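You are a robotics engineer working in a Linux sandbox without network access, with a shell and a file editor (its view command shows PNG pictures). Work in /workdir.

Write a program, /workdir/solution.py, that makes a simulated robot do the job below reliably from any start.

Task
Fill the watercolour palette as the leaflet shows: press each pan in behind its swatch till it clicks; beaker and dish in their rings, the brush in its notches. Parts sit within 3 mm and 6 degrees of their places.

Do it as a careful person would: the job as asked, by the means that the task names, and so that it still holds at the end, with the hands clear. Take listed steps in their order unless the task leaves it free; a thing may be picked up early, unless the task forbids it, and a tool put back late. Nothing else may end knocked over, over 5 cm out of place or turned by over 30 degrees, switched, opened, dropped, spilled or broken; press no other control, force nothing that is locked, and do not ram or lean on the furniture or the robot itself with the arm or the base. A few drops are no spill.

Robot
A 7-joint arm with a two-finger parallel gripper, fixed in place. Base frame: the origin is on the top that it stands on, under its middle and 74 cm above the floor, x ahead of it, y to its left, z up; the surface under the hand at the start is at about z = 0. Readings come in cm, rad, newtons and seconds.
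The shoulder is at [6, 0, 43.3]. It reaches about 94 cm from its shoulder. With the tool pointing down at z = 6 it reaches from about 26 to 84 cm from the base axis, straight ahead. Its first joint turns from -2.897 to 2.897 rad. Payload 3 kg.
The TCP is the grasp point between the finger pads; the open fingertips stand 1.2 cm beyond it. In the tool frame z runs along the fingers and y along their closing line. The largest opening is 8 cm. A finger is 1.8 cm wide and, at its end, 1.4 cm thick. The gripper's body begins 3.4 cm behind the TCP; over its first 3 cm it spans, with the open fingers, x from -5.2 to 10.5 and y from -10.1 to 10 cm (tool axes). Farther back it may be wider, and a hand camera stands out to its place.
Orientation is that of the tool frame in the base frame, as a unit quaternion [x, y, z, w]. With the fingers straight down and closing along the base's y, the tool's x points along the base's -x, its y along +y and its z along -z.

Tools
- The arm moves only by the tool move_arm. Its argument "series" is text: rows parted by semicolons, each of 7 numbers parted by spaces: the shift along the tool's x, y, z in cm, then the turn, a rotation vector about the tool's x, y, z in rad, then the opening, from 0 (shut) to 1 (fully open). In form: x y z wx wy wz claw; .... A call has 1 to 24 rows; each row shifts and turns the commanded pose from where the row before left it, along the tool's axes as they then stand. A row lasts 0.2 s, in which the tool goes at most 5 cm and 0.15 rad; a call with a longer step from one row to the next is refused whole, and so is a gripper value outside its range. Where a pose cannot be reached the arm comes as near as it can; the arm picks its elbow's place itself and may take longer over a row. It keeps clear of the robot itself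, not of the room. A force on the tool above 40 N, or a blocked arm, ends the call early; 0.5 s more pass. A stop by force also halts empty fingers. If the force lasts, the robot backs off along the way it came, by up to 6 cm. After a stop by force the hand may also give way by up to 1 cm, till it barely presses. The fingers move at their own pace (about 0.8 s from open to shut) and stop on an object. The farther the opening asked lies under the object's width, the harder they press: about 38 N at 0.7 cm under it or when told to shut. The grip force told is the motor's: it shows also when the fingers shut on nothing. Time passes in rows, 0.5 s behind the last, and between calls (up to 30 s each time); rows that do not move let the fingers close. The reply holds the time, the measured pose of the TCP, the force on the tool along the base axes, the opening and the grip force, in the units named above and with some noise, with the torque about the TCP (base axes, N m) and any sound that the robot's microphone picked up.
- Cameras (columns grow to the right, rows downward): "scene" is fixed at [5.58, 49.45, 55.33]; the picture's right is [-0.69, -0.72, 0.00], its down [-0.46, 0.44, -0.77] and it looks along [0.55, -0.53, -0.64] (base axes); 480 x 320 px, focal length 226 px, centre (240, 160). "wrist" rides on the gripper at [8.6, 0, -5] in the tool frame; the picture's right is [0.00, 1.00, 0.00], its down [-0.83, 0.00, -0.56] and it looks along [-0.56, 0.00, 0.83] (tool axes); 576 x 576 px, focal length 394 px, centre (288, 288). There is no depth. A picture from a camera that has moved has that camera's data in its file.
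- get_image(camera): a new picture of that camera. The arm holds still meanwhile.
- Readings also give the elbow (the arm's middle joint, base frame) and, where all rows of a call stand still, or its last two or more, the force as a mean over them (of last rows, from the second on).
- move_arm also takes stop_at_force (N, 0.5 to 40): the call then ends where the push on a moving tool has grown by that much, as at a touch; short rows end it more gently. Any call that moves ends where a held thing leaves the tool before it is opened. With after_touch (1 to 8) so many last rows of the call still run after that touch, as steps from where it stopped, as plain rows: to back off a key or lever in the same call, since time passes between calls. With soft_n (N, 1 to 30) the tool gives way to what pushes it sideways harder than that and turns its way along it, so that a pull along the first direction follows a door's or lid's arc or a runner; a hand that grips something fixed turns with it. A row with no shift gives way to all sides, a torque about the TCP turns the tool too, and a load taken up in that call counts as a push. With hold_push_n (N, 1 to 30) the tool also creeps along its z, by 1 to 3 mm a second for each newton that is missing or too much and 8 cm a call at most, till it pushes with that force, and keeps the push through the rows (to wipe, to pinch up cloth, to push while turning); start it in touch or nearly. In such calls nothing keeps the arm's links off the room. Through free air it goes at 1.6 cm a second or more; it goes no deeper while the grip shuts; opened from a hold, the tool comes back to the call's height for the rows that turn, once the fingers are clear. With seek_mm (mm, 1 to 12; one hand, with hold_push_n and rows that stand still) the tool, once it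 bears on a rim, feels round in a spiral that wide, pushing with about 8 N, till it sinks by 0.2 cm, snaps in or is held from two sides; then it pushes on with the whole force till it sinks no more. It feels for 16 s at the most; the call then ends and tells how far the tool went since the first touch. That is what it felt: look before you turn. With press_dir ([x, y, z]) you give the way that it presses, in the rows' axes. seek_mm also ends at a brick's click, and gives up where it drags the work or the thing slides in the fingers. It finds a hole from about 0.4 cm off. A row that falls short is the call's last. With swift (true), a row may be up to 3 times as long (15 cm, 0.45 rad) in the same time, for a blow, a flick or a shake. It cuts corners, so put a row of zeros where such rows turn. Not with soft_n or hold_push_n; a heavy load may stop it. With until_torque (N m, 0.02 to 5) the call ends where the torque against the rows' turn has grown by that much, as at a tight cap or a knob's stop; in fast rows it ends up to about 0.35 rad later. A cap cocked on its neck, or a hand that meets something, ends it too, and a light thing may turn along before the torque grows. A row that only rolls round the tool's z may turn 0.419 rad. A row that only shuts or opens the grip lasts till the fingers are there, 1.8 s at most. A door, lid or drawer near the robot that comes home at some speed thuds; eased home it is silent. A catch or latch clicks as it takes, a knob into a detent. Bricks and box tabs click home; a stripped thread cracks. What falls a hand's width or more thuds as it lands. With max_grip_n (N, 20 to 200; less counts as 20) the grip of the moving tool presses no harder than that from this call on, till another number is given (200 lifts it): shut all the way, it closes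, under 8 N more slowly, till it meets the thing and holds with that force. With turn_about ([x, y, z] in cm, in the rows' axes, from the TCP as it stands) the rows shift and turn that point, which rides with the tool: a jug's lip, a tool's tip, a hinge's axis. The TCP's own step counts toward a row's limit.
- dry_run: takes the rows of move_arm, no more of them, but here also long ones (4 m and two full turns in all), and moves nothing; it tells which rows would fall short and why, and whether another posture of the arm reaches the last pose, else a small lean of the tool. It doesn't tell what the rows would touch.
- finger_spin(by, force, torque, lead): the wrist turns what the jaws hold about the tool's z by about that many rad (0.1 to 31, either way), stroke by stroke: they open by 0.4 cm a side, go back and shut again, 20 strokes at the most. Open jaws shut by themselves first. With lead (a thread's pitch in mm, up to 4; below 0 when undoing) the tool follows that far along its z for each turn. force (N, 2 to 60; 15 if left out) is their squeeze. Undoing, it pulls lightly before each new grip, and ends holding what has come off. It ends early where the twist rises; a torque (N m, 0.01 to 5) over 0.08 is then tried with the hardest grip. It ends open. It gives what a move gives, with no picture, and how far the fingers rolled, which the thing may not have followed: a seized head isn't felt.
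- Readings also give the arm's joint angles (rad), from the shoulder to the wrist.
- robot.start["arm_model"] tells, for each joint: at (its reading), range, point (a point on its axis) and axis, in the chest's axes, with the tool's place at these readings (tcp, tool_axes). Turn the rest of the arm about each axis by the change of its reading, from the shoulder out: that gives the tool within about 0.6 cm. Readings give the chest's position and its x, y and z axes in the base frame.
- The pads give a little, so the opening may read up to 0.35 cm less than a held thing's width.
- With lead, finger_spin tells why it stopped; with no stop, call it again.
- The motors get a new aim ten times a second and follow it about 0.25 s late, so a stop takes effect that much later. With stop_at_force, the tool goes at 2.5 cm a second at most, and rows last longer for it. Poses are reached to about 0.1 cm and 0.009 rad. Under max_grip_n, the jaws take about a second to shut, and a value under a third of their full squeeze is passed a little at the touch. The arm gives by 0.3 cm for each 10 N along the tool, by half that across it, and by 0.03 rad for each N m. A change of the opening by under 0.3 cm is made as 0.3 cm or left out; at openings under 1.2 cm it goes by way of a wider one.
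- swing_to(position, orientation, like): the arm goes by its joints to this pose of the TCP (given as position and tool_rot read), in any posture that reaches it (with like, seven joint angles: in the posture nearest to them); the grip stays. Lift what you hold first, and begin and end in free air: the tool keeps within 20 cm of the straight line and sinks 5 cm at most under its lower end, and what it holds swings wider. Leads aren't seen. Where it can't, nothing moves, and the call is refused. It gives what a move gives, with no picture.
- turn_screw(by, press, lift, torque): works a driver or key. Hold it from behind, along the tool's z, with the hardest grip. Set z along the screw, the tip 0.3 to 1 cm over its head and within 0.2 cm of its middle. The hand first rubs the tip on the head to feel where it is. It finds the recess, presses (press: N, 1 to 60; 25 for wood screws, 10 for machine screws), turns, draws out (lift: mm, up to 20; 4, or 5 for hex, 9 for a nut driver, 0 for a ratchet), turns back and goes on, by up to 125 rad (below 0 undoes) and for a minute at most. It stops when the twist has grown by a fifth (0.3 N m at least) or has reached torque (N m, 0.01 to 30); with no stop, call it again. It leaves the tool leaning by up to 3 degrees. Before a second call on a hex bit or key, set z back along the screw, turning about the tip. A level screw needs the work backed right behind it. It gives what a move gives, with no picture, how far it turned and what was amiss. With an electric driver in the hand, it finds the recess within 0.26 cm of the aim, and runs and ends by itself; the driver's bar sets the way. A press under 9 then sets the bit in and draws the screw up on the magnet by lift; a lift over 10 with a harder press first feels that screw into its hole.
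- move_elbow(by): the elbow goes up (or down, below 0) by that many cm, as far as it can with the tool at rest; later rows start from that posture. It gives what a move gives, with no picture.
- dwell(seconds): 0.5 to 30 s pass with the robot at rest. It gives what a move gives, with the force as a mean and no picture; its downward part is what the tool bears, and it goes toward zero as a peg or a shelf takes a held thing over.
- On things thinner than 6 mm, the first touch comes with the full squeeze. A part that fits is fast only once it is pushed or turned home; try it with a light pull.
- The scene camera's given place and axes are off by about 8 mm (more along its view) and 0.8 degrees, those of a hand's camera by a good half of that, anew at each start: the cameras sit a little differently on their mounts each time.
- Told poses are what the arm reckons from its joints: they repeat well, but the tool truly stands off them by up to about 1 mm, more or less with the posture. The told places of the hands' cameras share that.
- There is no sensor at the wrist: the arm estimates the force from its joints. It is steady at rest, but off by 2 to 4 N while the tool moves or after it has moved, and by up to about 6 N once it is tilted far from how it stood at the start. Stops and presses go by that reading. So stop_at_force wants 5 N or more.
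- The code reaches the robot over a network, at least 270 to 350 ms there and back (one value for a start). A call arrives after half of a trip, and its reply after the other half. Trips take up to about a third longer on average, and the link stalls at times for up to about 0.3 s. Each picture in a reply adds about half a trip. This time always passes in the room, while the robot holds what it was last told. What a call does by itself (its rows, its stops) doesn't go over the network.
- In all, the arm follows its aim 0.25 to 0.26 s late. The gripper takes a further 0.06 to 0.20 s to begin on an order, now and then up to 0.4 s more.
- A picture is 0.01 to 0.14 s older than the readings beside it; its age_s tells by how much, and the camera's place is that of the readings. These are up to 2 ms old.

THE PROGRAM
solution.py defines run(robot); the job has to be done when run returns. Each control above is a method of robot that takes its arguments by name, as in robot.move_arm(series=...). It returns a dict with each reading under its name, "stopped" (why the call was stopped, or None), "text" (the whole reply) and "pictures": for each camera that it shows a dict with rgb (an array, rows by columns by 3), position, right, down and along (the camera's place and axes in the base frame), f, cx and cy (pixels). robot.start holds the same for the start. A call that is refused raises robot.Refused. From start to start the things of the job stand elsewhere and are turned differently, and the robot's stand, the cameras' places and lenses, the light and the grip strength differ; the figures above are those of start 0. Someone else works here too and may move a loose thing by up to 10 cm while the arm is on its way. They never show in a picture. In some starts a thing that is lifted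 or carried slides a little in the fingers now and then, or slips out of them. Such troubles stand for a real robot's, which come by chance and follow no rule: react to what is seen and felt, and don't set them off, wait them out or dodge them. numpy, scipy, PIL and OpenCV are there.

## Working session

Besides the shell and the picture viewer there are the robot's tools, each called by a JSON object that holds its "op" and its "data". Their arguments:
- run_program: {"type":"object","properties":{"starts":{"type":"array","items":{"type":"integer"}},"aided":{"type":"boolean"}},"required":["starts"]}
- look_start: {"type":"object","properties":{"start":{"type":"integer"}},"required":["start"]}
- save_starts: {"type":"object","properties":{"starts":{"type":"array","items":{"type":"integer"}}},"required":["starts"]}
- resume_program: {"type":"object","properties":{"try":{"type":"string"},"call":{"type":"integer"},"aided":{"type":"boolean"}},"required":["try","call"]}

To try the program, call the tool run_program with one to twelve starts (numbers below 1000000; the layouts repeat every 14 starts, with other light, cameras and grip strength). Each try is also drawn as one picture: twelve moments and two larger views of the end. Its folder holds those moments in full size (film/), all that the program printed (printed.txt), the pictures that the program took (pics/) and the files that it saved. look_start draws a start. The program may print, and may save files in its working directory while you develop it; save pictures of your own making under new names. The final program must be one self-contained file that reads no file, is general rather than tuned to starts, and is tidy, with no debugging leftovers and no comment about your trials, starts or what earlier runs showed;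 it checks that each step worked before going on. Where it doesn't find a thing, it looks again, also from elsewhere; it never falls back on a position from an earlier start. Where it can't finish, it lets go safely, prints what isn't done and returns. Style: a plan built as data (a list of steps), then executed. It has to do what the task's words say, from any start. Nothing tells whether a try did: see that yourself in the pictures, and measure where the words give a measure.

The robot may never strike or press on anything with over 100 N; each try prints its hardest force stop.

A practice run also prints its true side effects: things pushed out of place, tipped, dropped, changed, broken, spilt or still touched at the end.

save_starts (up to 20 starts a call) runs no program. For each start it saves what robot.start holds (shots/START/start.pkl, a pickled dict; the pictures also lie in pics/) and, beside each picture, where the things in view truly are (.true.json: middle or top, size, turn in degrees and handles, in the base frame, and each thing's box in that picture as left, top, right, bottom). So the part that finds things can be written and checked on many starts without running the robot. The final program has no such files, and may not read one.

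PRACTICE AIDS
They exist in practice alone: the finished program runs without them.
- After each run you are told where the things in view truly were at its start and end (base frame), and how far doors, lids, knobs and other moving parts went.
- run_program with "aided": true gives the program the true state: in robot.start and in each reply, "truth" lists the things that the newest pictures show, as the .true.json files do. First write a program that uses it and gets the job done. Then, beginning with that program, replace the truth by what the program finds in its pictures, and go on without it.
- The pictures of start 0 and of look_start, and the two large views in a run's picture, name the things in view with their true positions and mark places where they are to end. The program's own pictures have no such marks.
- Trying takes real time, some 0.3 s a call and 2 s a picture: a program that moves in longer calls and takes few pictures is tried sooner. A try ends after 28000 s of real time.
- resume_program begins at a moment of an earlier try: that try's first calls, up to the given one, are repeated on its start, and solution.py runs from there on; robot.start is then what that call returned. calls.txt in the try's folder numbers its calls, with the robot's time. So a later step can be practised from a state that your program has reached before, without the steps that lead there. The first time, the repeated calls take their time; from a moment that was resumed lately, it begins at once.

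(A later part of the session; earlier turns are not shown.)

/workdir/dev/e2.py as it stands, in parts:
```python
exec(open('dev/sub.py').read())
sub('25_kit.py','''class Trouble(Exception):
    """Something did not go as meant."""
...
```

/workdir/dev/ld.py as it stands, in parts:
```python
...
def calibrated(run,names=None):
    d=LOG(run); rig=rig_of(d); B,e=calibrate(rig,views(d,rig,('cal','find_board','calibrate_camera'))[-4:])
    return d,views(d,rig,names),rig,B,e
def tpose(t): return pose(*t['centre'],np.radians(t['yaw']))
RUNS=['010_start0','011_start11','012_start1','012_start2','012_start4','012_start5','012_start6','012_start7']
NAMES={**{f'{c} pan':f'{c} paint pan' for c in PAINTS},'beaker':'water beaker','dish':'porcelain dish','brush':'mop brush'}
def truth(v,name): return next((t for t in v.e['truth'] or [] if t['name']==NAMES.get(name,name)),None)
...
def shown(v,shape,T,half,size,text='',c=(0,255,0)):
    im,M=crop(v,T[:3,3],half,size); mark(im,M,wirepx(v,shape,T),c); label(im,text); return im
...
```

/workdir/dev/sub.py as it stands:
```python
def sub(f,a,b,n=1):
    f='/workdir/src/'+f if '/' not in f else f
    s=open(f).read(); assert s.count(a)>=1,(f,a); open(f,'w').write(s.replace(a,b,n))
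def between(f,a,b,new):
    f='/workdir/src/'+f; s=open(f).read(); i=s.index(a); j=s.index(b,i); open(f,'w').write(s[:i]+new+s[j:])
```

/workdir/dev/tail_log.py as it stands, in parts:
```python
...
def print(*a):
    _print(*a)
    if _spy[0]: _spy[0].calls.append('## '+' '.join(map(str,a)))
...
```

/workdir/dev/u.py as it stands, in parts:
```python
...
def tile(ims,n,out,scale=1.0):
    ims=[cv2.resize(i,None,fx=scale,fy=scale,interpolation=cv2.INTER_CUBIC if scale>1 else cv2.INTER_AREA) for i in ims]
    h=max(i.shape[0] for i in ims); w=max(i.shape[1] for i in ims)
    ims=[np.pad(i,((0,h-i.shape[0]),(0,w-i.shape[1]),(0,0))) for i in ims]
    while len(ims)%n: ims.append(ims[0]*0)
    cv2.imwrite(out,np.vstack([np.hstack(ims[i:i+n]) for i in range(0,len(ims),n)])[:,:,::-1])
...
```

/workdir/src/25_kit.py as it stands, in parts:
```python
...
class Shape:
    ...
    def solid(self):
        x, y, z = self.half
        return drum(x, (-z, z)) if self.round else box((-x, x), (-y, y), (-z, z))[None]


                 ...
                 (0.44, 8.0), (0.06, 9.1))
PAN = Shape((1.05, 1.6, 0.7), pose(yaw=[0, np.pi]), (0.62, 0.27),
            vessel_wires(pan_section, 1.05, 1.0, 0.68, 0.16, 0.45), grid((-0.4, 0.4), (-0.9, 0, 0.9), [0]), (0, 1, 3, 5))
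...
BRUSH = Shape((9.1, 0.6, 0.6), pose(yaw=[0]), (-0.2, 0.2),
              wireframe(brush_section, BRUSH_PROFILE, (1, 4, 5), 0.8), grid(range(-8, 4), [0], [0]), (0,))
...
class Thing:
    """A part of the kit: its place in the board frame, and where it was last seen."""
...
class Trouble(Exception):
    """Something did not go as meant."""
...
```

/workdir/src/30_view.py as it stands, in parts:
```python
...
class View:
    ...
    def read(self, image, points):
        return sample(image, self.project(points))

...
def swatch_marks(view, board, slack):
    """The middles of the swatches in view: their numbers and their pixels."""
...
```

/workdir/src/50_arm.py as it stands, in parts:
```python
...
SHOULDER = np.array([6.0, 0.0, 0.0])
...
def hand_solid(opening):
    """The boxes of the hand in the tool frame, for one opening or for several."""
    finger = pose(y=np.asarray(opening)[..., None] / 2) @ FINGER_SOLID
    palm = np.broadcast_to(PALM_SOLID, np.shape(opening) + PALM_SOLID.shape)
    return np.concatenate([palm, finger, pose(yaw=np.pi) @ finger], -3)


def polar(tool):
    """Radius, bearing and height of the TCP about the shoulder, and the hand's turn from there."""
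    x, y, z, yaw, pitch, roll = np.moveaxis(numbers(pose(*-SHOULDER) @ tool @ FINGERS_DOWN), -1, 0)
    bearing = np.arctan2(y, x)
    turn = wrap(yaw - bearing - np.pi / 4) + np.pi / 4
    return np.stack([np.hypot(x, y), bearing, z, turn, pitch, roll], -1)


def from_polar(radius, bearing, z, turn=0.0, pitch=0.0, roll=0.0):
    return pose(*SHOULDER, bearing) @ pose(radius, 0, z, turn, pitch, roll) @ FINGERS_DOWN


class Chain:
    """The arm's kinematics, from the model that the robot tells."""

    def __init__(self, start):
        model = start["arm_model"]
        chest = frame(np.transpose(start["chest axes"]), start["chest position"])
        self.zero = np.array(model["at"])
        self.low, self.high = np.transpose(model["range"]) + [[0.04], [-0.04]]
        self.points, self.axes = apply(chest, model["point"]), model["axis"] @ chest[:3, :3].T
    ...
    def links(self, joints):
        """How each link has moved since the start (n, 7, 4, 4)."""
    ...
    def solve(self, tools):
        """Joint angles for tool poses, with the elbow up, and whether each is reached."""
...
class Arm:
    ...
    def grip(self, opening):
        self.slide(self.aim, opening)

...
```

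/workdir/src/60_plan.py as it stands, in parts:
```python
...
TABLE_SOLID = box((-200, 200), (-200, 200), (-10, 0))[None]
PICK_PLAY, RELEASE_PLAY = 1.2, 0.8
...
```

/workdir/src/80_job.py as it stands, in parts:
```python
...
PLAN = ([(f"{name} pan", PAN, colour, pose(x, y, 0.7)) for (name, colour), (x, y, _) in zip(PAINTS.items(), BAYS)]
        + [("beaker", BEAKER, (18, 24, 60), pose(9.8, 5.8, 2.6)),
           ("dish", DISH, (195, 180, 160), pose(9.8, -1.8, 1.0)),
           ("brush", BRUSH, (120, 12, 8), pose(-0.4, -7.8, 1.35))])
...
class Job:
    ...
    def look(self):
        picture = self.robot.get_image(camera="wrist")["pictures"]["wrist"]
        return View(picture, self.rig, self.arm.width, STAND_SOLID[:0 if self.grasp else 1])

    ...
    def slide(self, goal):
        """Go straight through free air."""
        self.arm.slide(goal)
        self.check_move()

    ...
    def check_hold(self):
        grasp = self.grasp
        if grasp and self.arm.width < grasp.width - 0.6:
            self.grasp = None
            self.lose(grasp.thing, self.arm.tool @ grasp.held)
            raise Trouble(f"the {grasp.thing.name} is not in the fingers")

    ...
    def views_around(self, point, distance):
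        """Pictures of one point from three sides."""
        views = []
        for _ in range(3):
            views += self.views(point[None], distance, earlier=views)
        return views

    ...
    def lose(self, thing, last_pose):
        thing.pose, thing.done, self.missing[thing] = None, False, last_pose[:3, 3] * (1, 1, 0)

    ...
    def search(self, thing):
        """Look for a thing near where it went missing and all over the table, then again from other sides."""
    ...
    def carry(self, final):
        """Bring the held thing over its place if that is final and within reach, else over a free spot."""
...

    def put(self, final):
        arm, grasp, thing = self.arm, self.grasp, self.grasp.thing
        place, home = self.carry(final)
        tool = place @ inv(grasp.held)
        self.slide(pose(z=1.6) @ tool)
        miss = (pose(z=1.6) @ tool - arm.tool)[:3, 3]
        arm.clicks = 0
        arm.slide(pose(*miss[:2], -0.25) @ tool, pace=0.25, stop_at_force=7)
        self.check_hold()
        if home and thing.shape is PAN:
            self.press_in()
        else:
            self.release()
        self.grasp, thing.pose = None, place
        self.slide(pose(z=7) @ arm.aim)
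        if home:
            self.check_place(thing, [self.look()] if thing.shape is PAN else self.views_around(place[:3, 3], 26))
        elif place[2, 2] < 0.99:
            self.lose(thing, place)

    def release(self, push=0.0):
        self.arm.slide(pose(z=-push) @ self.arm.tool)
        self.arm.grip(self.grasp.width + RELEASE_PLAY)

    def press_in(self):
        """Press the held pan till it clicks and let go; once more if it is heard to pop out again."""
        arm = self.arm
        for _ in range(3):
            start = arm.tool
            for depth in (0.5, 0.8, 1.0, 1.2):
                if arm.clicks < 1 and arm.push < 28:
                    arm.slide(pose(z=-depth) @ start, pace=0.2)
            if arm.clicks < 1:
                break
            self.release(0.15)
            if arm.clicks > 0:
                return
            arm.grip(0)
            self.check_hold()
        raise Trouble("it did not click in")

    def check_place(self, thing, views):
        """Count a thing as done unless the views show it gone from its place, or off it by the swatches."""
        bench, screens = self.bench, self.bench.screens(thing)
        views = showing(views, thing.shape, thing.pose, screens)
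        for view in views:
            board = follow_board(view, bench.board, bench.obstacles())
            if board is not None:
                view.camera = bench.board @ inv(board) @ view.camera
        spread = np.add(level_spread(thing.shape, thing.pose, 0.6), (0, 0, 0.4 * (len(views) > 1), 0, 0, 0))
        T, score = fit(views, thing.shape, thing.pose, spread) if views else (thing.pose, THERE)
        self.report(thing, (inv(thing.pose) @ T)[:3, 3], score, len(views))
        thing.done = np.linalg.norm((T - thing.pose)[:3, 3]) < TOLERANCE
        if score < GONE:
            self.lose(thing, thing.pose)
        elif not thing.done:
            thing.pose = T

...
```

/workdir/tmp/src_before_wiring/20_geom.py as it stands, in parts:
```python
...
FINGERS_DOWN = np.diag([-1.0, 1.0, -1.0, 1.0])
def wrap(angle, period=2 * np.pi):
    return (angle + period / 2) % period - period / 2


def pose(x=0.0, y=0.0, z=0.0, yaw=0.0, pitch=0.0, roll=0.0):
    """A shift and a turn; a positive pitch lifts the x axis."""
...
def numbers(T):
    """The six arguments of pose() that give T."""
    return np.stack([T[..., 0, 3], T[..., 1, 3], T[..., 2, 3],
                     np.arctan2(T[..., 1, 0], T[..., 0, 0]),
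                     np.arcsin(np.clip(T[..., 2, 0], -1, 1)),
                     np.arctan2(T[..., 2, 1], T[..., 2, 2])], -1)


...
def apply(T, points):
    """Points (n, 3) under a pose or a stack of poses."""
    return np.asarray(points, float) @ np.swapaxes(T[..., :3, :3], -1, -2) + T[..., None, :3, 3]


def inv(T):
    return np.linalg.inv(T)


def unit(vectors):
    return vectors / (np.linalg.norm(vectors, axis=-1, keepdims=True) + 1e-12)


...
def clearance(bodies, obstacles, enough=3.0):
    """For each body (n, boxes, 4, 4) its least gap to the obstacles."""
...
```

```bash
cd /workdir
for s in 9 10 13; do echo == $s; grep -B11 "did not click" runs/016_start$s/trace.txt | cut -c1-170; done; echo; grep -A22 -m1 "== orange" runs/016_start12/trace.txt | cut -c1-150
```

```text
== 9
113 dry every row is in reach
114 177s move_ slide<slide<take p=[39.16, 29.03, 2.91] F=[-1.4, -0.2, 0.7] w=4.42 g=0.1 q3=-0.01 
115 178s move_ slide<take<step p=[39.12, 28.98, 1.78] F=[0.7, 0.7, -0.4] w=4.42 g=0.1 q3=-0.01 
116 180s move_ slide<grip<take p=[39.13, 28.97, 1.79] F=[0.4, 0.4, -0.1] w=3.13 g=29.3 q3=-0.01 
117 182s move_ slide<slide<take p=[39.09, 28.95, 7.83] F=[-1.8, -0.4, -2.3] w=3.13 g=28.9 q3=-0.02 
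118 186s swing swing<travel<carry p=[58.76, 8.49, 7.8] F=[-0.2, 1.3, 0.1] w=3.13 g=28.7 q3=0.00 
119 picture 30 carry
120 187s move_ slide<slide<put p=[58.78, 8.46, 5.32] F=[-0.7, 1.4, 2.4] w=3.13 g=29.3 q3=0.00 
121 190s move_ slide<put<step p=[58.8, 8.51, 3.58] F=[-1.0, 0.9, 2.6] w=3.13 g=29.5 q3=0.00 stopped in row 8: the force on the tool changed by as much as was asked; the c
122 191s move_ slide<press_in<put p=[58.82, 8.53, 3.56] F=[-4.2, 1.8, 13.4] w=3.13 g=28.8 q3=0.00 
123 192s move_ slide<press_in<put p=[58.83, 8.54, 3.49] F=[-11.1, 0.4, 31.7] w=3.13 g=28.8 q3=0.00 
## Trouble: it did not click in.
== 10
281 400s move_ slide<grip<take p=[68.1, 40.32, 1.81] F=[1.6, -0.2, 1.6] w=3.12 g=30.8 q3=0.02 
282 402s move_ slide<slide<take p=[68.06, 40.32, 7.81] F=[1.2, 0.9, -1.6] w=3.12 g=31.1 q3=0.02 
283 404s swing swing<travel<carry p=[60.79, 22.79, 7.84] F=[-0.2, 0.5, -0.6] w=3.12 g=31.0 q3=0.01 
284 406s swing swing<travel<carry p=[49.65, 9.41, 7.85] F=[1.5, 1.3, -1.6] w=3.12 g=31.5 q3=0.00 
285 picture 62 carry
286 408s move_ slide<slide<put p=[49.76, 9.46, 5.17] F=[0.9, 0.4, 0.7] w=3.12 g=30.5 q3=-0.00 
287 410s move_ slide<put<step p=[49.72, 9.56, 4.05] F=[0.2, 0.0, 1.1] w=3.12 g=31.0 q3=0.00 stopped in row 8: the force on the tool changed by as much as was asked; the c
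288 411s move_ slide<press_in<put p=[49.71, 9.54, 4.05] F=[-4.7, -0.7, 15.0] w=3.12 g=31.0 q3=0.00 
289 412s move_ slide<press_in<put p=[49.73, 9.54, 4.04] F=[-5.2, -0.5, 22.2] w=3.12 g=31.4 q3=0.01 
290 414s move_ slide<press_in<put p=[49.71, 9.48, 3.89] F=[-7.6, -1.7, 24.7] w=3.12 g=31.0 q3=0.01 
291 415s move_ slide<press_in<put p=[49.66, 9.45, 3.72] F=[-8.2, -2.6, 23.9] w=3.12 g=31.1 q3=0.01 
## Trouble: it did not click in.
== 13
313 494s move_ slide<take<step p=[31.25, 32.34, 1.66] F=[1.0, 2.0, -1.0] w=4.41 g=0.1 q3=-0.00 
314 496s move_ slide<grip<take p=[31.24, 32.34, 1.65] F=[1.1, 2.0, -0.7] w=3.11 g=44.2 q3=-0.00 
315 497s move_ slide<slide<take p=[31.23, 32.33, 7.82] F=[-0.2, 1.3, -1.3] w=3.11 g=44.3 q3=0.01 
316 500s swing swing<travel<carry p=[49.68, 23.49, 7.84] F=[-0.1, 0.7, -0.6] w=3.11 g=44.5 q3=0.00 
317 picture 70 carry
318 502s move_ slide<slide<put p=[49.7, 23.5, 5.19] F=[-0.4, 0.7, 1.2] w=3.11 g=44.0 q3=0.00 
319 504s move_ slide<put<step p=[49.92, 23.61, 3.78] F=[1.4, 1.9, 0.6] w=3.11 g=44.1 q3=0.00 stopped in row 8: the force on the tool changed by as much as was asked; the 
320 506s move_ slide<press_in<put p=[49.91, 23.57, 3.57] F=[1.9, 3.9, 6.6] w=3.11 g=44.0 q3=0.00 
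321 507s move_ slide<press_in<put p=[49.92, 23.58, 3.55] F=[-0.8, 2.6, 14.6] w=3.11 g=43.9 q3=0.00 
322 508s move_ slide<press_in<put p=[49.9, 23.56, 3.48] F=[-2.7, 2.2, 16.4] w=3.11 g=43.9 q3=0.00 
323 509s move_ slide<press_in<put p=[49.9, 23.56, 3.48] F=[-4.4, 1.0, 22.8] w=3.11 g=43.9 q3=0.00 
## Trouble: it did not click in.

== orange pan
52 98s move_ slide<grip<approach p=[71.96, 21.83, 10.65] F=[2.7, -1.7, -1.5] w=4.37 g=0.1 q3=0.01 
53 100s swing swing<travel<approach p=[78.96, 32.32, 7.49] F=[-0.6, 0.9, -1.4] w=4.37 g=0.0 q3=0.03 
54 picture 18 approach
55 104s swing swing<travel<looks_from p=[69.96, 33.52, 22.47] F=[1.3, -1.4, -2.8] w=4.37 g=0.2 q3=-0.00 
56 picture 19 search
57 109s swing swing<travel<looks_from p=[80.1, 38.33, 21.02] F=[0.0, -1.3, -2.7] w=4.37 g=0.1 q3=0.06 
58 picture 20 search
59 118s swing swing<travel<looks_from p=[77.55, 42.25, 14.51] F=[0.4, -0.7, -2.8] w=4.37 g=0.0 q3=-0.02 
60 picture 21 study
61 120s swing swing<travel<looks_from p=[77.56, 42.2, 14.47] F=[0.4, -0.6, -2.7] w=4.37 g=0.2 q3=-0.01 
62 picture 22 study
63 122s swing swing<travel<looks_from p=[77.55, 42.21, 14.46] F=[0.4, -0.7, -2.7] w=4.37 g=0.0 q3=-0.01 
64 picture 23 study
## Trouble: there is no way to take the orange pan.
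cpu 43
== red pan
65 135s move_ slide<grip<approach p=[77.55, 42.21, 14.47] F=[0.4, -0.5, -2.7] w=4.37 g=0.0 q3=-0.01 
66 137s swing swing<travel<approach p=[56.77, 26.43, 12.24] F=[1.1, 0.2, -1.0] w=4.37 g=0.0 q3=0.03 
67 140s swing swing<travel<approach p=[34.68, 12.98, 7.23] F=[1.5, 0.9, -1.9] w=4.37 g=0.0 q3=-0.02 
68 picture 24 approach
69 142s move_ slide<slide<approach p=[34.69, 13.11, 3.6] F=[1.8, -0.2, 0.0] w=4.37 g=0.0 q3=-0.02 
70 picture 25 approach
```

```bash
cd /workdir && cat > dev/moves.py <<'E'
import pickle,sys,numpy as np,glob
for run in sys.argv[1:]:
    d=pickle.load(open(f'{run}/log.pkl','rb')); last={t['name']:(-1,t) for t in d['start'].get('truth') or []}
    for i,e in enumerate(d['log']):
        for t in e['truth'] or []:
            n=t['name']
            if n in last:
                j,o=last[n]; a,b=np.array(o['centre']),np.array(t['centre'])
                held=any(x.get('grasp') and x['grasp'][0].split()[0] in n for x in d['log'][max(j,0):i+1])
                if np.linalg.norm(a-b)>1 and not held and (b[2]<2.4 or 'beaker' in n and b[2]<3 or 'board' in n):
                    print(run[5:],n,'pics',j,i,'during',e.get('current'),a,b,'d=%.1f'%np.linalg.norm(a-b),'r %.1f->%.1f'%(np.hypot(a[0]-6,a[1]),np.hypot(b[0]-6,b[1])),'base r %.1f'%np.hypot(*b[:2]),'yaw',o['yaw'],t['yaw'],'tilt',t['tilt'])
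            last[n]=(i,t)
E
python dev/moves.py runs/010_start0 runs/011_start11 runs/012_* runs/013_* runs/014_start9 runs/016_*
```

```text
010_start0 white paint pan pics 17 18 during orange pan [61.8 29.7  0.7] [68.2 32.2  0.7] d=6.9 r 63.2->70.0 base r 75.4 yaw -129.0 -120.0 tilt 0
011_start11 porcelain dish pics 70 71 during dish [22.8 -6.7  1. ] [23.1  1.8  1. ] d=8.5 r 18.1->17.2 base r 23.2 yaw 16.0 15.0 tilt 0
012_start1 pink paint pan pics 30 31 during pink pan [53.4 37.3  0.7] [46.  42.6  0.7] d=9.1 r 60.3->58.4 base r 62.7 yaw -147.0 -147.0 tilt 0
012_start6 water beaker pics 23 24 during red pan [69.6 39.7  2.6] [64.1 37.   2.2] d=6.1 r 75.0->68.9 base r 74.0 yaw -128.0 -28.0 tilt 91
013_start8 orange paint pan pics 18 23 during orange pan [71.7 50.2  0.7] [71.  56.4  0.7] d=6.2 r 82.7->86.1 base r 90.7 yaw -101.0 -102.0 tilt 0
014_start9 pink paint pan pics 25 26 during pink pan [65.9 26.3  0.7] [64.9 32.2  0.7] d=6.0 r 65.4->67.1 base r 72.4 yaw -117.0 -116.0 tilt 0
014_start9 white paint pan pics 33 34 during pink pan [39.1 29.   6. ] [39.6 29.3  1.1] d=4.9 r 44.0->44.6 base r 49.3 yaw -141.0 -139.0 tilt 90
014_start9 white paint pan pics 40 41 during pink pan [39.  28.9  6.5] [39.  28.9  1.1] d=5.4 r 43.9->43.9 base r 48.5 yaw 59.0 -139.0 tilt 90
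014_start9 white paint pan pics 47 48 during pink pan [39.1 29.   7. ] [39.1 29.   1.1] d=5.9 r 44.0->44.0 base r 48.7 yaw 69.0 42.0 tilt 90
014_start9 white paint pan pics 54 55 during pink pan [39.2 29.   7. ] [39.1 29.   1.1] d=5.9 r 44.1->44.0 base r 48.7 yaw -40.0 40.0 tilt 90
014_start9 white paint pan pics 61 62 during pink pan [39.2 29.1  6.9] [38.9 28.8  1.1] d=5.8 r 44.1->43.7 base r 48.4 yaw 45.0 41.0 tilt 90
014_start9 white paint pan pics 68 69 during pink pan [39.1 29.1  6.9] [39.2 29.1  1.1] d=5.8 r 44.1->44.1 base r 48.8 yaw 57.0 41.0 tilt 90
014_start9 white paint pan pics 75 76 during pink pan [39.2 29.1  6.9] [39.2 29.1  1.1] d=5.8 r 44.1->44.1 base r 48.8 yaw 34.0 42.0 tilt 90
014_start9 white paint pan pics 82 83 during pink pan [39.1 29.1  6.9] [39.1 29.   1.1] d=5.8 r 44.1->44.0 base r 48.7 yaw -140.0 40.0 tilt 90
014_start9 white paint pan pics 89 90 during pink pan [39.1 29.   7. ] [39.1 29.   1.1] d=5.9 r 44.0->44.0 base r 48.7 yaw 3.0 -139.0 tilt 90
016_start12 orange paint pan pics 17 18 during orange pan [80.3 35.   0.7] [83.9 40.5  0.7] d=6.6 r 82.1->87.8 base r 93.2 yaw -114.0 -122.0 tilt 0
```

```bash
cd /workdir && cat > dev/t33.py <<'E'
exec(open('dev/ld.py').read())
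from scipy.optimize import minimize
rng=np.random.default_rng(0); tot=[]
R={int(r.split('start')[1]):r for r in RUNS+['013_start3','013_start8','016_start9','016_start10','016_start12','016_start13']}
LAY={}
for k in sorted(R):
    d=pickle.load(open(f'runs/{R[k]}/log.pkl','rb')); first={}
    for e in [d['start']]+d['log']:
        for t in e.get('truth') or []: first.setdefault(t['name'],t)
    LAY[k]=first; P={n:np.array(first[m]['centre'][:2]) for n,m in NAMES.items() if m in first}; B=tpose(first['palette board']); out=[]
    for n,p in P.items():
        a=rng.uniform(0,7,400); q=p+rng.uniform(6,10,400)[:,None]*np.c_[np.cos(a),np.sin(a)]
        ok=np.min([np.linalg.norm(q-o,axis=1) for m,o in P.items() if m!=n],0)>4.5
        b=apply(inv(B),np.c_[q,q[:,0]*0]); ok&=(abs(b[:,0])>16.5)|(abs(b[:,1])>12)
        r=np.hypot(q[ok,0]-6,q[ok,1]); out.append([(r>x).mean() for x in(85,87,89)]+[(r<15).mean()])
    tot.append(np.mean(out,0)); print(k,np.mean(out,0),[(n.split()[0],round(np.hypot(p[0]-6,p[1]))) for n,p in P.items() if np.hypot(p[0]-6,p[1])>76])
print(np.mean(tot,0)); pickle.dump(LAY,open('tmp/layouts.pkl','wb'))
ch=Chain(d['start']); print(ch.low,ch.high)
def tip(q): return ch.links(q[None])[0,6]@ch.tool
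for z in (1.0,1.5,2.5):
    s=minimize(lambda q:-tip(q)[0,3],[0,1.2,0,.6,0,.5,0],bounds=list(zip(ch.low-.03,ch.high+.03)),constraints=[dict(type='eq',fun=lambda q:[tip(q)[2,3]-z,tip(q)[1,3]])])
    print(z,polar(tip(s.x)),s.x)
E
python dev/t33.py
```

```text
0 [0.    0.    0.    0.008] []
1 [0.028 0.023 0.013 0.042] [('brush', 82)]
2 [0.   0.   0.   0.06] []
3 [0.043 0.024 0.004 0.023] [('orange', 80), ('brush', 77)]
4 [0.    0.    0.    0.028] []
5 [0.035 0.005 0.    0.013] [('teal', 78), ('white', 79)]
6 [0.085 0.065 0.044 0.029] [('yellow', 77), ('red', 82), ('dish', 84)]
7 [0.087 0.049 0.017 0.011] [('orange', 82), ('white', 78), ('brush', 81)]
8 [0.12  0.1   0.07  0.001] [('orange', 83), ('brown', 77), ('white', 82), ('brush', 84)]
9 [0.005 0.    0.    0.003] []
10 [0.015 0.001 0.    0.018] [('orange', 77)]
11 [0.099 0.083 0.058 0.034] [('teal', 84), ('white', 76), ('brush', 82)]
12 [0.118 0.1   0.066 0.   ] [('orange', 82), ('white', 82), ('brush', 84)]
13 [0.113 0.097 0.062 0.015] [('orange', 82), ('white', 83), ('brush', 83)]
[0.053 0.039 0.024 0.02 ]
[-2.822 -1.688 -2.822  0.145 -2.822 -0.536 -3.608] [2.822 1.688 2.822 2.997 2.822 3.084 2.037]
1.0 [84.32  -0.     1.     2.572 -0.589 -0.342] [-0.     1.718  0.001  0.563  0.     0.19  -2.678]
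1.5 [84.589 -0.     1.5    2.569 -0.596 -0.348] [-0.     1.718  0.001  0.554  0.     0.19  -2.678]
2.5 [85.107  0.     2.5    0.002  0.698 -0.   ] [-0.     1.718  0.001  0.535  0.     0.19  -0.003]
```

```bash
cd /workdir && cat > dev/t34.py <<'E'
import re,sys,numpy as np
np.set_printoptions(suppress=True,precision=2,linewidth=170)
E=[]
for run in sys.argv[1:]:
    L=open(f'{run}/trace.txt').read().split('\n'); P=lambda l,k='p':np.array(eval(re.search(k+r'=(\[.*?\])',l).group(1)))
    for i,l in enumerate(L):
        if 'slide<put<step' in l and 'press_in' in L[i+1]:
            j=i+1
            while 'press_in' in L[j] and 'snap' not in L[j]: j+=1
            if 'snap' not in L[j]: continue
            k=j
            while 'release' not in L[k]: k+=1
            c=P(L[k]); E.append(np.r_[(P(L[i-3])-c)[:2],(P(L[i-1])-c)[:2],(P(l)-c),j-i,P(L[j-1],'F')[2],P(L[j],'F')])
E=np.array(E); print(len(E),'rms',np.sqrt((E[:,:7]**2).mean(0))); print('n presses',np.bincount(E[:,7].astype(int))); print('F before',np.sort(E[:,8])[-8:]); print('F at',np.sort(E[:,11])[[0,5,20,-5,-1]])
print(np.corrcoef(E[:,2:4].ravel(),(E[:,4:6]-E[:,2:4]).ravel())[0,1])
E
python dev/t34.py runs/016_*; grep -A34 -m1 "== pink" runs/016_start9/trace.txt | cut -c1-120 | grep -v "^[0-9]* dry"
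```

```text
47 rms [0.07 0.07 0.05 0.06 0.03 0.03 0.14]
n presses [ 0  1 36 10]
F before [16.1 16.3 16.5 16.6 17.3 17.9 19.  19.3]
F at [12.  15.9 18.5 21.1 22.9]
-0.8057063066863217
== pink pan
90 143s move_ slide<grip<approach p=[60.9, 10.73, 10.68] F=[0.6, 0.4, 1.5] w=3.31 g=0.1 q3=0.01 
91 147s swing swing<travel<approach p=[66.08, 26.4, 7.25] F=[-2.2, 0.5, 0.6] w=3.31 g=0.1 q3=-0.01 
92 picture 25 approach
93 148s move_ slide<slide<approach p=[65.96, 26.35, 3.63] F=[-2.0, -0.6, -0.2] w=3.31 g=0.0 q3=-0.01 
94 picture 26 approach
96 150s move_ slide<slide<take p=[65.92, 26.39, 2.96] F=[-1.2, 0.5, 0.2] w=3.31 g=0.1 q3=-0.01 
97 152s move_ slide<take<step p=[65.93, 26.31, 1.86] F=[0.3, -0.1, 1.2] w=3.31 g=0.1 q3=-0.01 
98 153s move_ slide<grip<take p=[65.89, 26.35, 1.86] F=[0.5, -0.4, 1.3] w=2.02 g=29.3 q3=-0.01 
99 155s move_ slide<slide<take p=[65.92, 26.35, 7.88] F=[-1.0, 1.5, -0.5] w=2.02 g=28.5 q3=-0.02 
100 159s swing swing<travel<carry p=[39.08, 28.99, 7.83] F=[0.0, 1.4, 0.5] w=2.02 g=29.4 q3=0.00 
101 picture 27 carry
102 161s move_ slide<slide<put p=[39.11, 29.01, 3.39] F=[-1.7, 1.6, 0.5] w=2.02 g=29.2 q3=0.00 
103 163s move_ slide<put<step p=[39.1, 28.96, 1.82] F=[-1.8, 0.4, 1.2] w=2.02 g=29.4 q3=0.00 stopped in row 8: the force
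104 164s move_ slide<release<put p=[39.11, 28.97, 1.83] F=[-1.7, 0.5, 0.4] w=2.02 g=29.0 q3=0.00 
105 166s move_ slide<grip<release p=[39.11, 28.97, 1.82] F=[-1.8, 0.4, 0.5] w=2.92 g=0.0 q3=0.00 
106 167s move_ slide<slide<put p=[39.07, 28.99, 8.81] F=[-1.4, 0.1, -0.6] w=2.92 g=0.0 q3=0.00 
107 168s move_ slide<recover<persist p=[39.04, 28.97, 10.8] F=[-0.6, 0.3, -0.5] w=2.92 g=0.0 q3=0.00 
cpu 24
== pink pan
108 170s move_ slide<grip<approach p=[39.05, 28.97, 10.77] F=[-0.7, 0.2, -0.5] w=4.42 g=0.0 q3=0.00 
109 173s swing swing<travel<approach p=[39.02, 29.01, 7.19] F=[-1.7, 0.9, -0.1] w=4.42 g=0.0 q3=-0.01 
110 picture 28 approach
111 175s move_ slide<slide<approach p=[39.14, 28.99, 3.6] F=[-0.1, 0.3, -0.3] w=4.42 g=0.0 q3=-0.01 
112 picture 29 approach
114 177s move_ slide<slide<take p=[39.16, 29.03, 2.91] F=[-1.4, -0.2, 0.7] w=4.42 g=0.1 q3=-0.01 
115 178s move_ slide<take<step p=[39.12, 28.98, 1.78] F=[0.7, 0.7, -0.4] w=4.42 g=0.1 q3=-0.01 
116 180s move_ slide<grip<take p=[39.13, 28.97, 1.79] F=[0.4, 0.4, -0.1] w=3.13 g=29.3 q3=-0.01 
117 182s move_ slide<slide<take p=[39.09, 28.95, 7.83] F=[-1.8, -0.4, -2.3] w=3.13 g=28.9 q3=-0.02 
118 186s swing swing<travel<carry p=[58.76, 8.49, 7.8] F=[-0.2, 1.3, 0.1] w=3.13 g=28.7 q3=0.00 
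119 picture 30 carry
120 187s move_ slide<slide<put p=[58.78, 8.46, 5.32] F=[-0.7, 1.4, 2.4] w=3.13 g=29.3 q3=0.00 
121 190s move_ slide<put<step p=[58.8, 8.51, 3.58] F=[-1.0, 0.9, 2.6] w=3.13 g=29.5 q3=0.00 stopped in row 8: the force 
```

```bash
cd /workdir && cat > dev/t35.py <<'E'
exec(open('dev/ld.py').read())
ims=[]
for run,i in (('016_start9',30),('016_start10',62),('016_start13',70)):
    d,V,rig,B,e=calibrated(run); v=V[i]; n=V[i+1]; name,held,w=v.e['grasp']; th=Thing(*next(p for p in PLAN if p[0]==name))
    print(run,name,'board before',numbers(v.e['board'])[:4],'after',numbers(n.e['board'])[:4],'true',truth(v,'palette board')['centre'],truth(v,'palette board')['yaw'],'marks',swatch_marks(v,v.e['board'],.4)[0])
    print(' held before',numbers(held@FINGERS_DOWN),'after',numbers(n.e['grasp'][1]@FINGERS_DOWN))
    print(' goal',[(n.e['board']@th.place@t@inv(n.e['grasp'][1]))[:3,3] for t in PAN.turns][0],'true pan - believed',np.array(truth(v,name)['centre'])-(v.tool@n.e['grasp'][1])[:3,3],truth(v,name)['tilt'],truth(n,name)['tilt'])
    ims+=[shown(v,PAN,v.tool@n.e['grasp'][1],4,400,run)]
tile(ims,3,'tmp/a.png')
E
python dev/t35.py
```

```text
016_start9 pink pan board before [53.082 10.702  1.822 -2.364] after [53.142 10.672  1.822 -2.365] true [53.1, 10.6, 1.8] -135.0 marks [2 3 4 5 6 7]
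 held before [0.   0.   1.14 0.   0.   0.  ] after [-0.   -0.    1.14 -0.   -0.   -0.  ]
 goal [58.781  8.502  3.662] true pan - believed [-0.018 -0.028  0.042] 0 0
016_start10 white pan board before [53.052 10.712  1.807 -2.351] after [53.082 10.761  1.807 -2.352] true [53.1, 10.6, 1.8] -135.0 marks [ 4  5 10]
 held before [0.   0.   1.14 0.   0.   0.  ] after [ 0.   -0.    1.14  0.    0.   -0.  ]
 goal [49.693  9.472  3.647] true pan - believed [0.139 0.049 0.022] 0 10
016_start13 white pan board before [53.087 24.763  1.823 -2.352] after [53.167 24.77   1.823 -2.351] true [53.2, 24.8, 1.8] -135.0 marks [ 4  5 10]
 held before [0.   0.   1.14 0.   0.   0.  ] after [ 0.    0.    1.14  0.   -0.   -0.  ]
 goal [49.78  23.48   3.663] true pan - believed [-0.185 -0.2    0.197] 0 0
```

View /workdir/tmp/a.png

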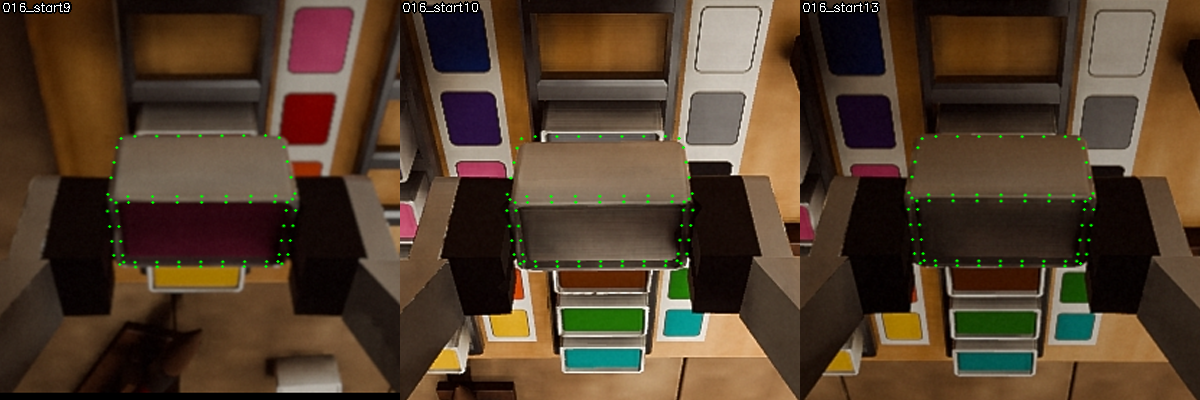

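```bash
cd /workdir && sed -n '/^122 /,/^127 /p' runs/016_start9/trace.txt | cut -c1-250; echo; grep -n "picture" runs/016_start13/trace.txt | awk '{print $4}' | uniq -c | tr '\n' ' '; echo; grep -h "in_place" runs/016_*/trace.txt | grep -v "pan" | cut -c1-130;  grep -h "in_place.*pan" runs/016_*/trace.txt | python -c "
import sys,re,numpy as np
X=np.array([eval(re.search(r'pan (\[.*?\])',l).group(1))+[float(re.search(r'\] ([\d.]+) n=(\d)',l).group(k)) for k in (1,2)] for l in sys.stdin]); print(np.abs(X).max(0),X.min(0))"; grep "Trouble\|picture\|== " runs/016_start13/trace.txt | grep -B8 -A3 search | tr '\n' ';' | cut -c1-900
```

```text
122 191s move_ slide<press_in<put p=[58.82, 8.53, 3.56] F=[-4.2, 1.8, 13.4] w=3.13 g=28.8 q3=0.00 
123 192s move_ slide<press_in<put p=[58.83, 8.54, 3.49] F=[-11.1, 0.4, 31.7] w=3.13 g=28.8 q3=0.00 
## Trouble: it did not click in.
124 194s move_ slide<slide<recover p=[58.72, 8.54, 7.83] F=[-1.8, 0.5, -0.3] w=3.13 g=29.1 q3=0.00 
125 196s swing swing<travel<carry p=[39.02, 29.01, 7.86] F=[0.2, -0.3, 0.3] w=3.13 g=28.5 q3=-0.00 
126 picture 31 carry
127 198s move_ slide<slide<put p=[39.09, 29.04, 3.35] F=[-1.2, -0.7, 0.4] w=3.13 g=28.7 q3=-0.01 

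      1 seek_board       4 calibrate_camera       7 survey       2 approach       1 carry       1 put       2 approach       1 carry       1 put       2 approach       1 carry       2 approach       1 carry       1 put       2 approach       1 carry       1 put       2 approach       1 carry       1 put       2 approach       1 carry       1 put       2 approach       1 carry       1 put       2 approach       1 carry       1 put       2 approach       1 carry       1 put       2 approach       1 carry       1 put       2 approach       1 carry       1 put       2 approach       2 carry       2 search       3 study       2 approach       2 carry       2 approach       1 carry       1 put       2 approach       1 carry       3 put       2 approach       1 carry       3 put       2 approach       1 carry       3 put       1 find_board_again       1 inspect 
## in_place beaker [-0.02, -0.08, -0.1] 0.66 n=3 truth (array([-0.04,  0.14,  0.  ]), 0)
## in_place dish [-0.01, 0.02, -0.06] 0.55 n=3 truth (array([-0.04, -0.04,  0.  ]), 0)
## in_place brush [-0.07, -0.01, -0.04] 0.59 n=3 truth (array([-0.17,  0.02,  0.05]), 0)
## in_place beaker [0.08, -0.02, -0.1] 0.68 n=3 truth (array([-0.04, -0.  ,  0.  ]), 0)
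## in_place dish [0.08, 0.07, -0.04] 0.56 n=3 truth (array([-0.11,  0.03,  0.  ]), 0)
## in_place brush [-0.11, 0.06, -0.04] 0.61 n=3 truth (array([-0.17,  0.02,  0.05]), 0)
## in_place beaker [0.03, -0.1, -0.14] 0.65 n=3 truth (array([-0.04,  0.14,  0.  ]), 0)
## in_place dish [0.04, -0.09, -0.06] 0.57 n=3 truth (array([-0.04, -0.04,  0.  ]), 0)
## in_place brush [-0.18, 0.04, -0.04] 0.62 n=3 truth (array([-0.17,  0.02,  0.05]), 0)
## in_place beaker [-0.03, -0.05, -0.08] 0.58 n=3 truth (array([0.03, 0.07, 0.  ]), 0)
## in_place dish [0.02, -0.07, -0.04] 0.55 n=3 truth (array([-0.11,  0.03,  0.  ]), 0)
## in_place brush [0.06, 0.03, -0.04] 0.56 n=3 truth (array([0.05, 0.09, 0.05]), 0)
[0.08 0.04 0.   0.61 1.  ] [-0.04 -0.01  0.    0.43  1.  ]
266 picture 57 carry;274 picture 58 put;== white pan;277 picture 59 approach;279 picture 60 approach;287 picture 61 carry;289 picture 62 carry;== white pan;297 picture 63 search;299 picture 64 search;301 picture 65 study;303 picture 66 study;305 picture 67 study;
```

```bash
cd /workdir && cat > dev/t36.py <<'E'
exec(open('dev/ld.py').read())
import re
E=[];F=[]
for run in ('016_start9','016_start10','016_start12','016_start13'):
    d=pickle.load(open(f'runs/{run}/log.pkl','rb')); L=open(f'runs/{run}/trace.txt').read().split('\n'); P=lambda l,k='p':np.array(eval(re.search(k+r'=(\[.*?\])',l).group(1)))
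    for i,l in enumerate(L):
        if 'slide<take<step' in l:
            k=int(next(x for x in L[i:] if 'picture' in x).split()[2]); e=d['log'][k]
            if not e['grasp']: continue
            pick=e['poses'][e['grasp'][0]]@inv(e['grasp'][1]); R=pick[:3,:3]
            if R[2,2]<-.999: E.append(np.r_[(P(L[i-1])-pick[:3,3])[:2],P(l)-pick[:3,3],P(L[i+1])-pick[:3,3]])
            if R[2,2]<-.999 and 'pan' in e['grasp'][0]:
                j=next(j for j in range(i,len(L)) if 'slide<put<' in L[j] and 'slide<slide' not in L[j])
                if 'press_in' in L[j+1]: F.append(P(L[j])[2]-(P(L[i+1])[2]+e['board'][2,3]))
E=np.array(E); print(len(E),E.mean(0),E.std(0)); a,b=E[:,:2].ravel(),E[:,2:4].ravel(); print('corr',np.corrcoef(a,b)[0,1],'slope',a@b/(a@a)); print(np.sort(F))
E
python dev/t36.py
```

```text
50 [0.009 0.005 0.008 0.002 0.004 0.004 0.    0.007] [0.042 0.038 0.034 0.027 0.027 0.029 0.029 0.026]
corr 0.5624024456134389 slope 0.4447766386869785
[-0.032  0.028  0.078  0.097  0.098  0.098  0.098  0.098  0.103  0.107  0.107  0.107  0.107  0.107  0.107  0.108  0.108  0.108  0.113  0.113  0.113  0.113  0.118  0.118
  0.118  0.118  0.127  0.128  0.128  0.133  0.133  0.138  0.138  0.143  0.248  0.258  0.307  0.367  0.378  0.393  0.433]
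```

```bash
cd /workdir && cat > dev/e3.py <<'E'
exec(open('dev/sub.py').read())
between('50_arm.py','def polar(tool):','class Chain','''def polar(tool):
    """Radius, bearing and height of the TCP about the shoulder, and the hand's turn, pitch and roll from there."""
    T = pose(*-SHOULDER) @ tool @ FINGERS_DOWN
    x, y, z = np.moveaxis(T[..., :3, 3], -1, 0)
    bearing = np.arctan2(y, x)
    turn = wrap(np.arctan2(-T[..., 0, 1], T[..., 1, 1]) - bearing - np.pi / 4) + np.pi / 4
    pitch, roll = np.arctan2(T[..., 2, 0], T[..., 2, 2]), np.arcsin(np.clip(T[..., 2, 1], -1, 1))
    return np.stack([np.hypot(x, y), bearing, z, turn, pitch, roll], -1)


def from_polar(radius, bearing, z, turn=0.0, pitch=0.0, roll=0.0):
    return pose(*SHOULDER, bearing) @ pose(radius, 0, z, turn, 0, roll) @ pose(pitch=pitch) @ FINGERS_DOWN


''')
between('80_job.py','    def put(self, final):','    def check_place','''    def put(self, final):
        grasp, thing = self.grasp, self.grasp.thing
        place, home = self.carry(final)
        tool = place @ inv(grasp.held)
        across = unit(np.cross(tool[:3, 1], (0, 0, 1)))
        shifts = (0,) if thing.shape is BRUSH else (0, 0.25, -0.25)
        if not any(self.lower(pose(*shift * across) @ tool) or not home for shift in shifts):
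            raise Trouble(f"the {thing.name} does not go into its place")
        if home and thing.shape is PAN:
            self.press_in()
        else:
            self.release()
        self.grasp, thing.pose = None, place
        self.slide(pose(z=7) @ self.arm.aim)
        if home:
            self.check_place(thing, [self.look()] if thing.shape is PAN else self.views_around(place[:3, 3], 26))
        elif place[2, 2] < 0.99:
            self.lose(thing, place)

    def lower(self, tool):
        """Lower the held thing till it touches, and tell whether the tool got down to about that pose."""
        self.slide(pose(z=1.6) @ tool)
        self.arm.slide(pose(z=-0.4) @ tool, pace=0.25, stop_at_force=7)
        self.check_hold()
        return self.arm.tool[2, 3] < tool[2, 3] + 0.35

    def release(self, push=0.0):
        self.arm.slide(pose(z=-push) @ self.arm.tool)
        self.arm.grip(self.grasp.width + RELEASE_PLAY)

    def press_in(self):
        """Press the held pan till it clicks and let go; with a higher grip if it doesn't, or pops out again."""
        arm = self.arm
        arm.clicks = 0
        for _ in range(3):
            start = arm.tool
            for depth in (0.5, 0.8, 1.0, 1.2, 1.5):
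                if arm.clicks < 1 and arm.push < 28:
                    arm.slide(pose(z=-depth) @ start, pace=0.2)
            self.release(0.15)
            if arm.clicks > 0:
                return
            arm.slide(pose(z=0.15) @ arm.tool)
            arm.grip(0)
            self.check_hold()
        raise Trouble(f"the {self.grasp.thing.name} did not click in")

''')
sub('25_kit.py','(0.62, 0.27)','(0.68, 0.27)')
E
python dev/e3.py; cat > dev/t37.py <<'E'
exec(open('dev/ld.py').read())
d=pickle.load(open('runs/016_start12/log.pkl','rb')); ch=Chain(d['start'])
T=from_polar(50,.3,20,2.5,-1.7,.3); print(polar(T))
for p in (33,27,20,-27,-33,-40,-47):
    out=[]
    for slope in (45,52,60,68):
        # tool leans outward by L; camera above for p>0
        L=np.radians(180-abs(p)-slope); s=np.radians(slope); z=14.4*np.sin(s)+.3; R=np.arange(70,96,.5)
        tools=from_polar(R,0,z,np.pi if p>0 else 0,-L if p>0 else L); j,ok=ch.solve(tools)
        sol=ch.solid(j,hand_solid(1.2)); low=clearance(sol,TABLE_SOLID,20)
        out.append(f'{slope}: '+(f'tip {R[ok].min()+14.4*np.cos(s):.0f}-{R[ok].max()+14.4*np.cos(s):.1f} low {low[ok][-1]:.1f}' if ok.any() else '-'))
    print(p,' | '.join(out))
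E
python dev/t37.py
```

```text
[50.   0.3 20.   2.5 -1.7  0.3]
33 45: - | 52: - | 60: - | 68: -
27 45: - | 52: - | 60: - | 68: -
20 45: - | 52: - | 60: - | 68: -
-27 45: - | 52: - | 60: - | 68: -
-33 45: - | 52: - | 60: - | 68: -
-40 45: - | 52: - | 60: - | 68: tip 91-91.9 low 2.0
-47 45: - | 52: - | 60: tip 93-93.2 low 1.0 | 68: tip 89-93.4 low 5.0
```

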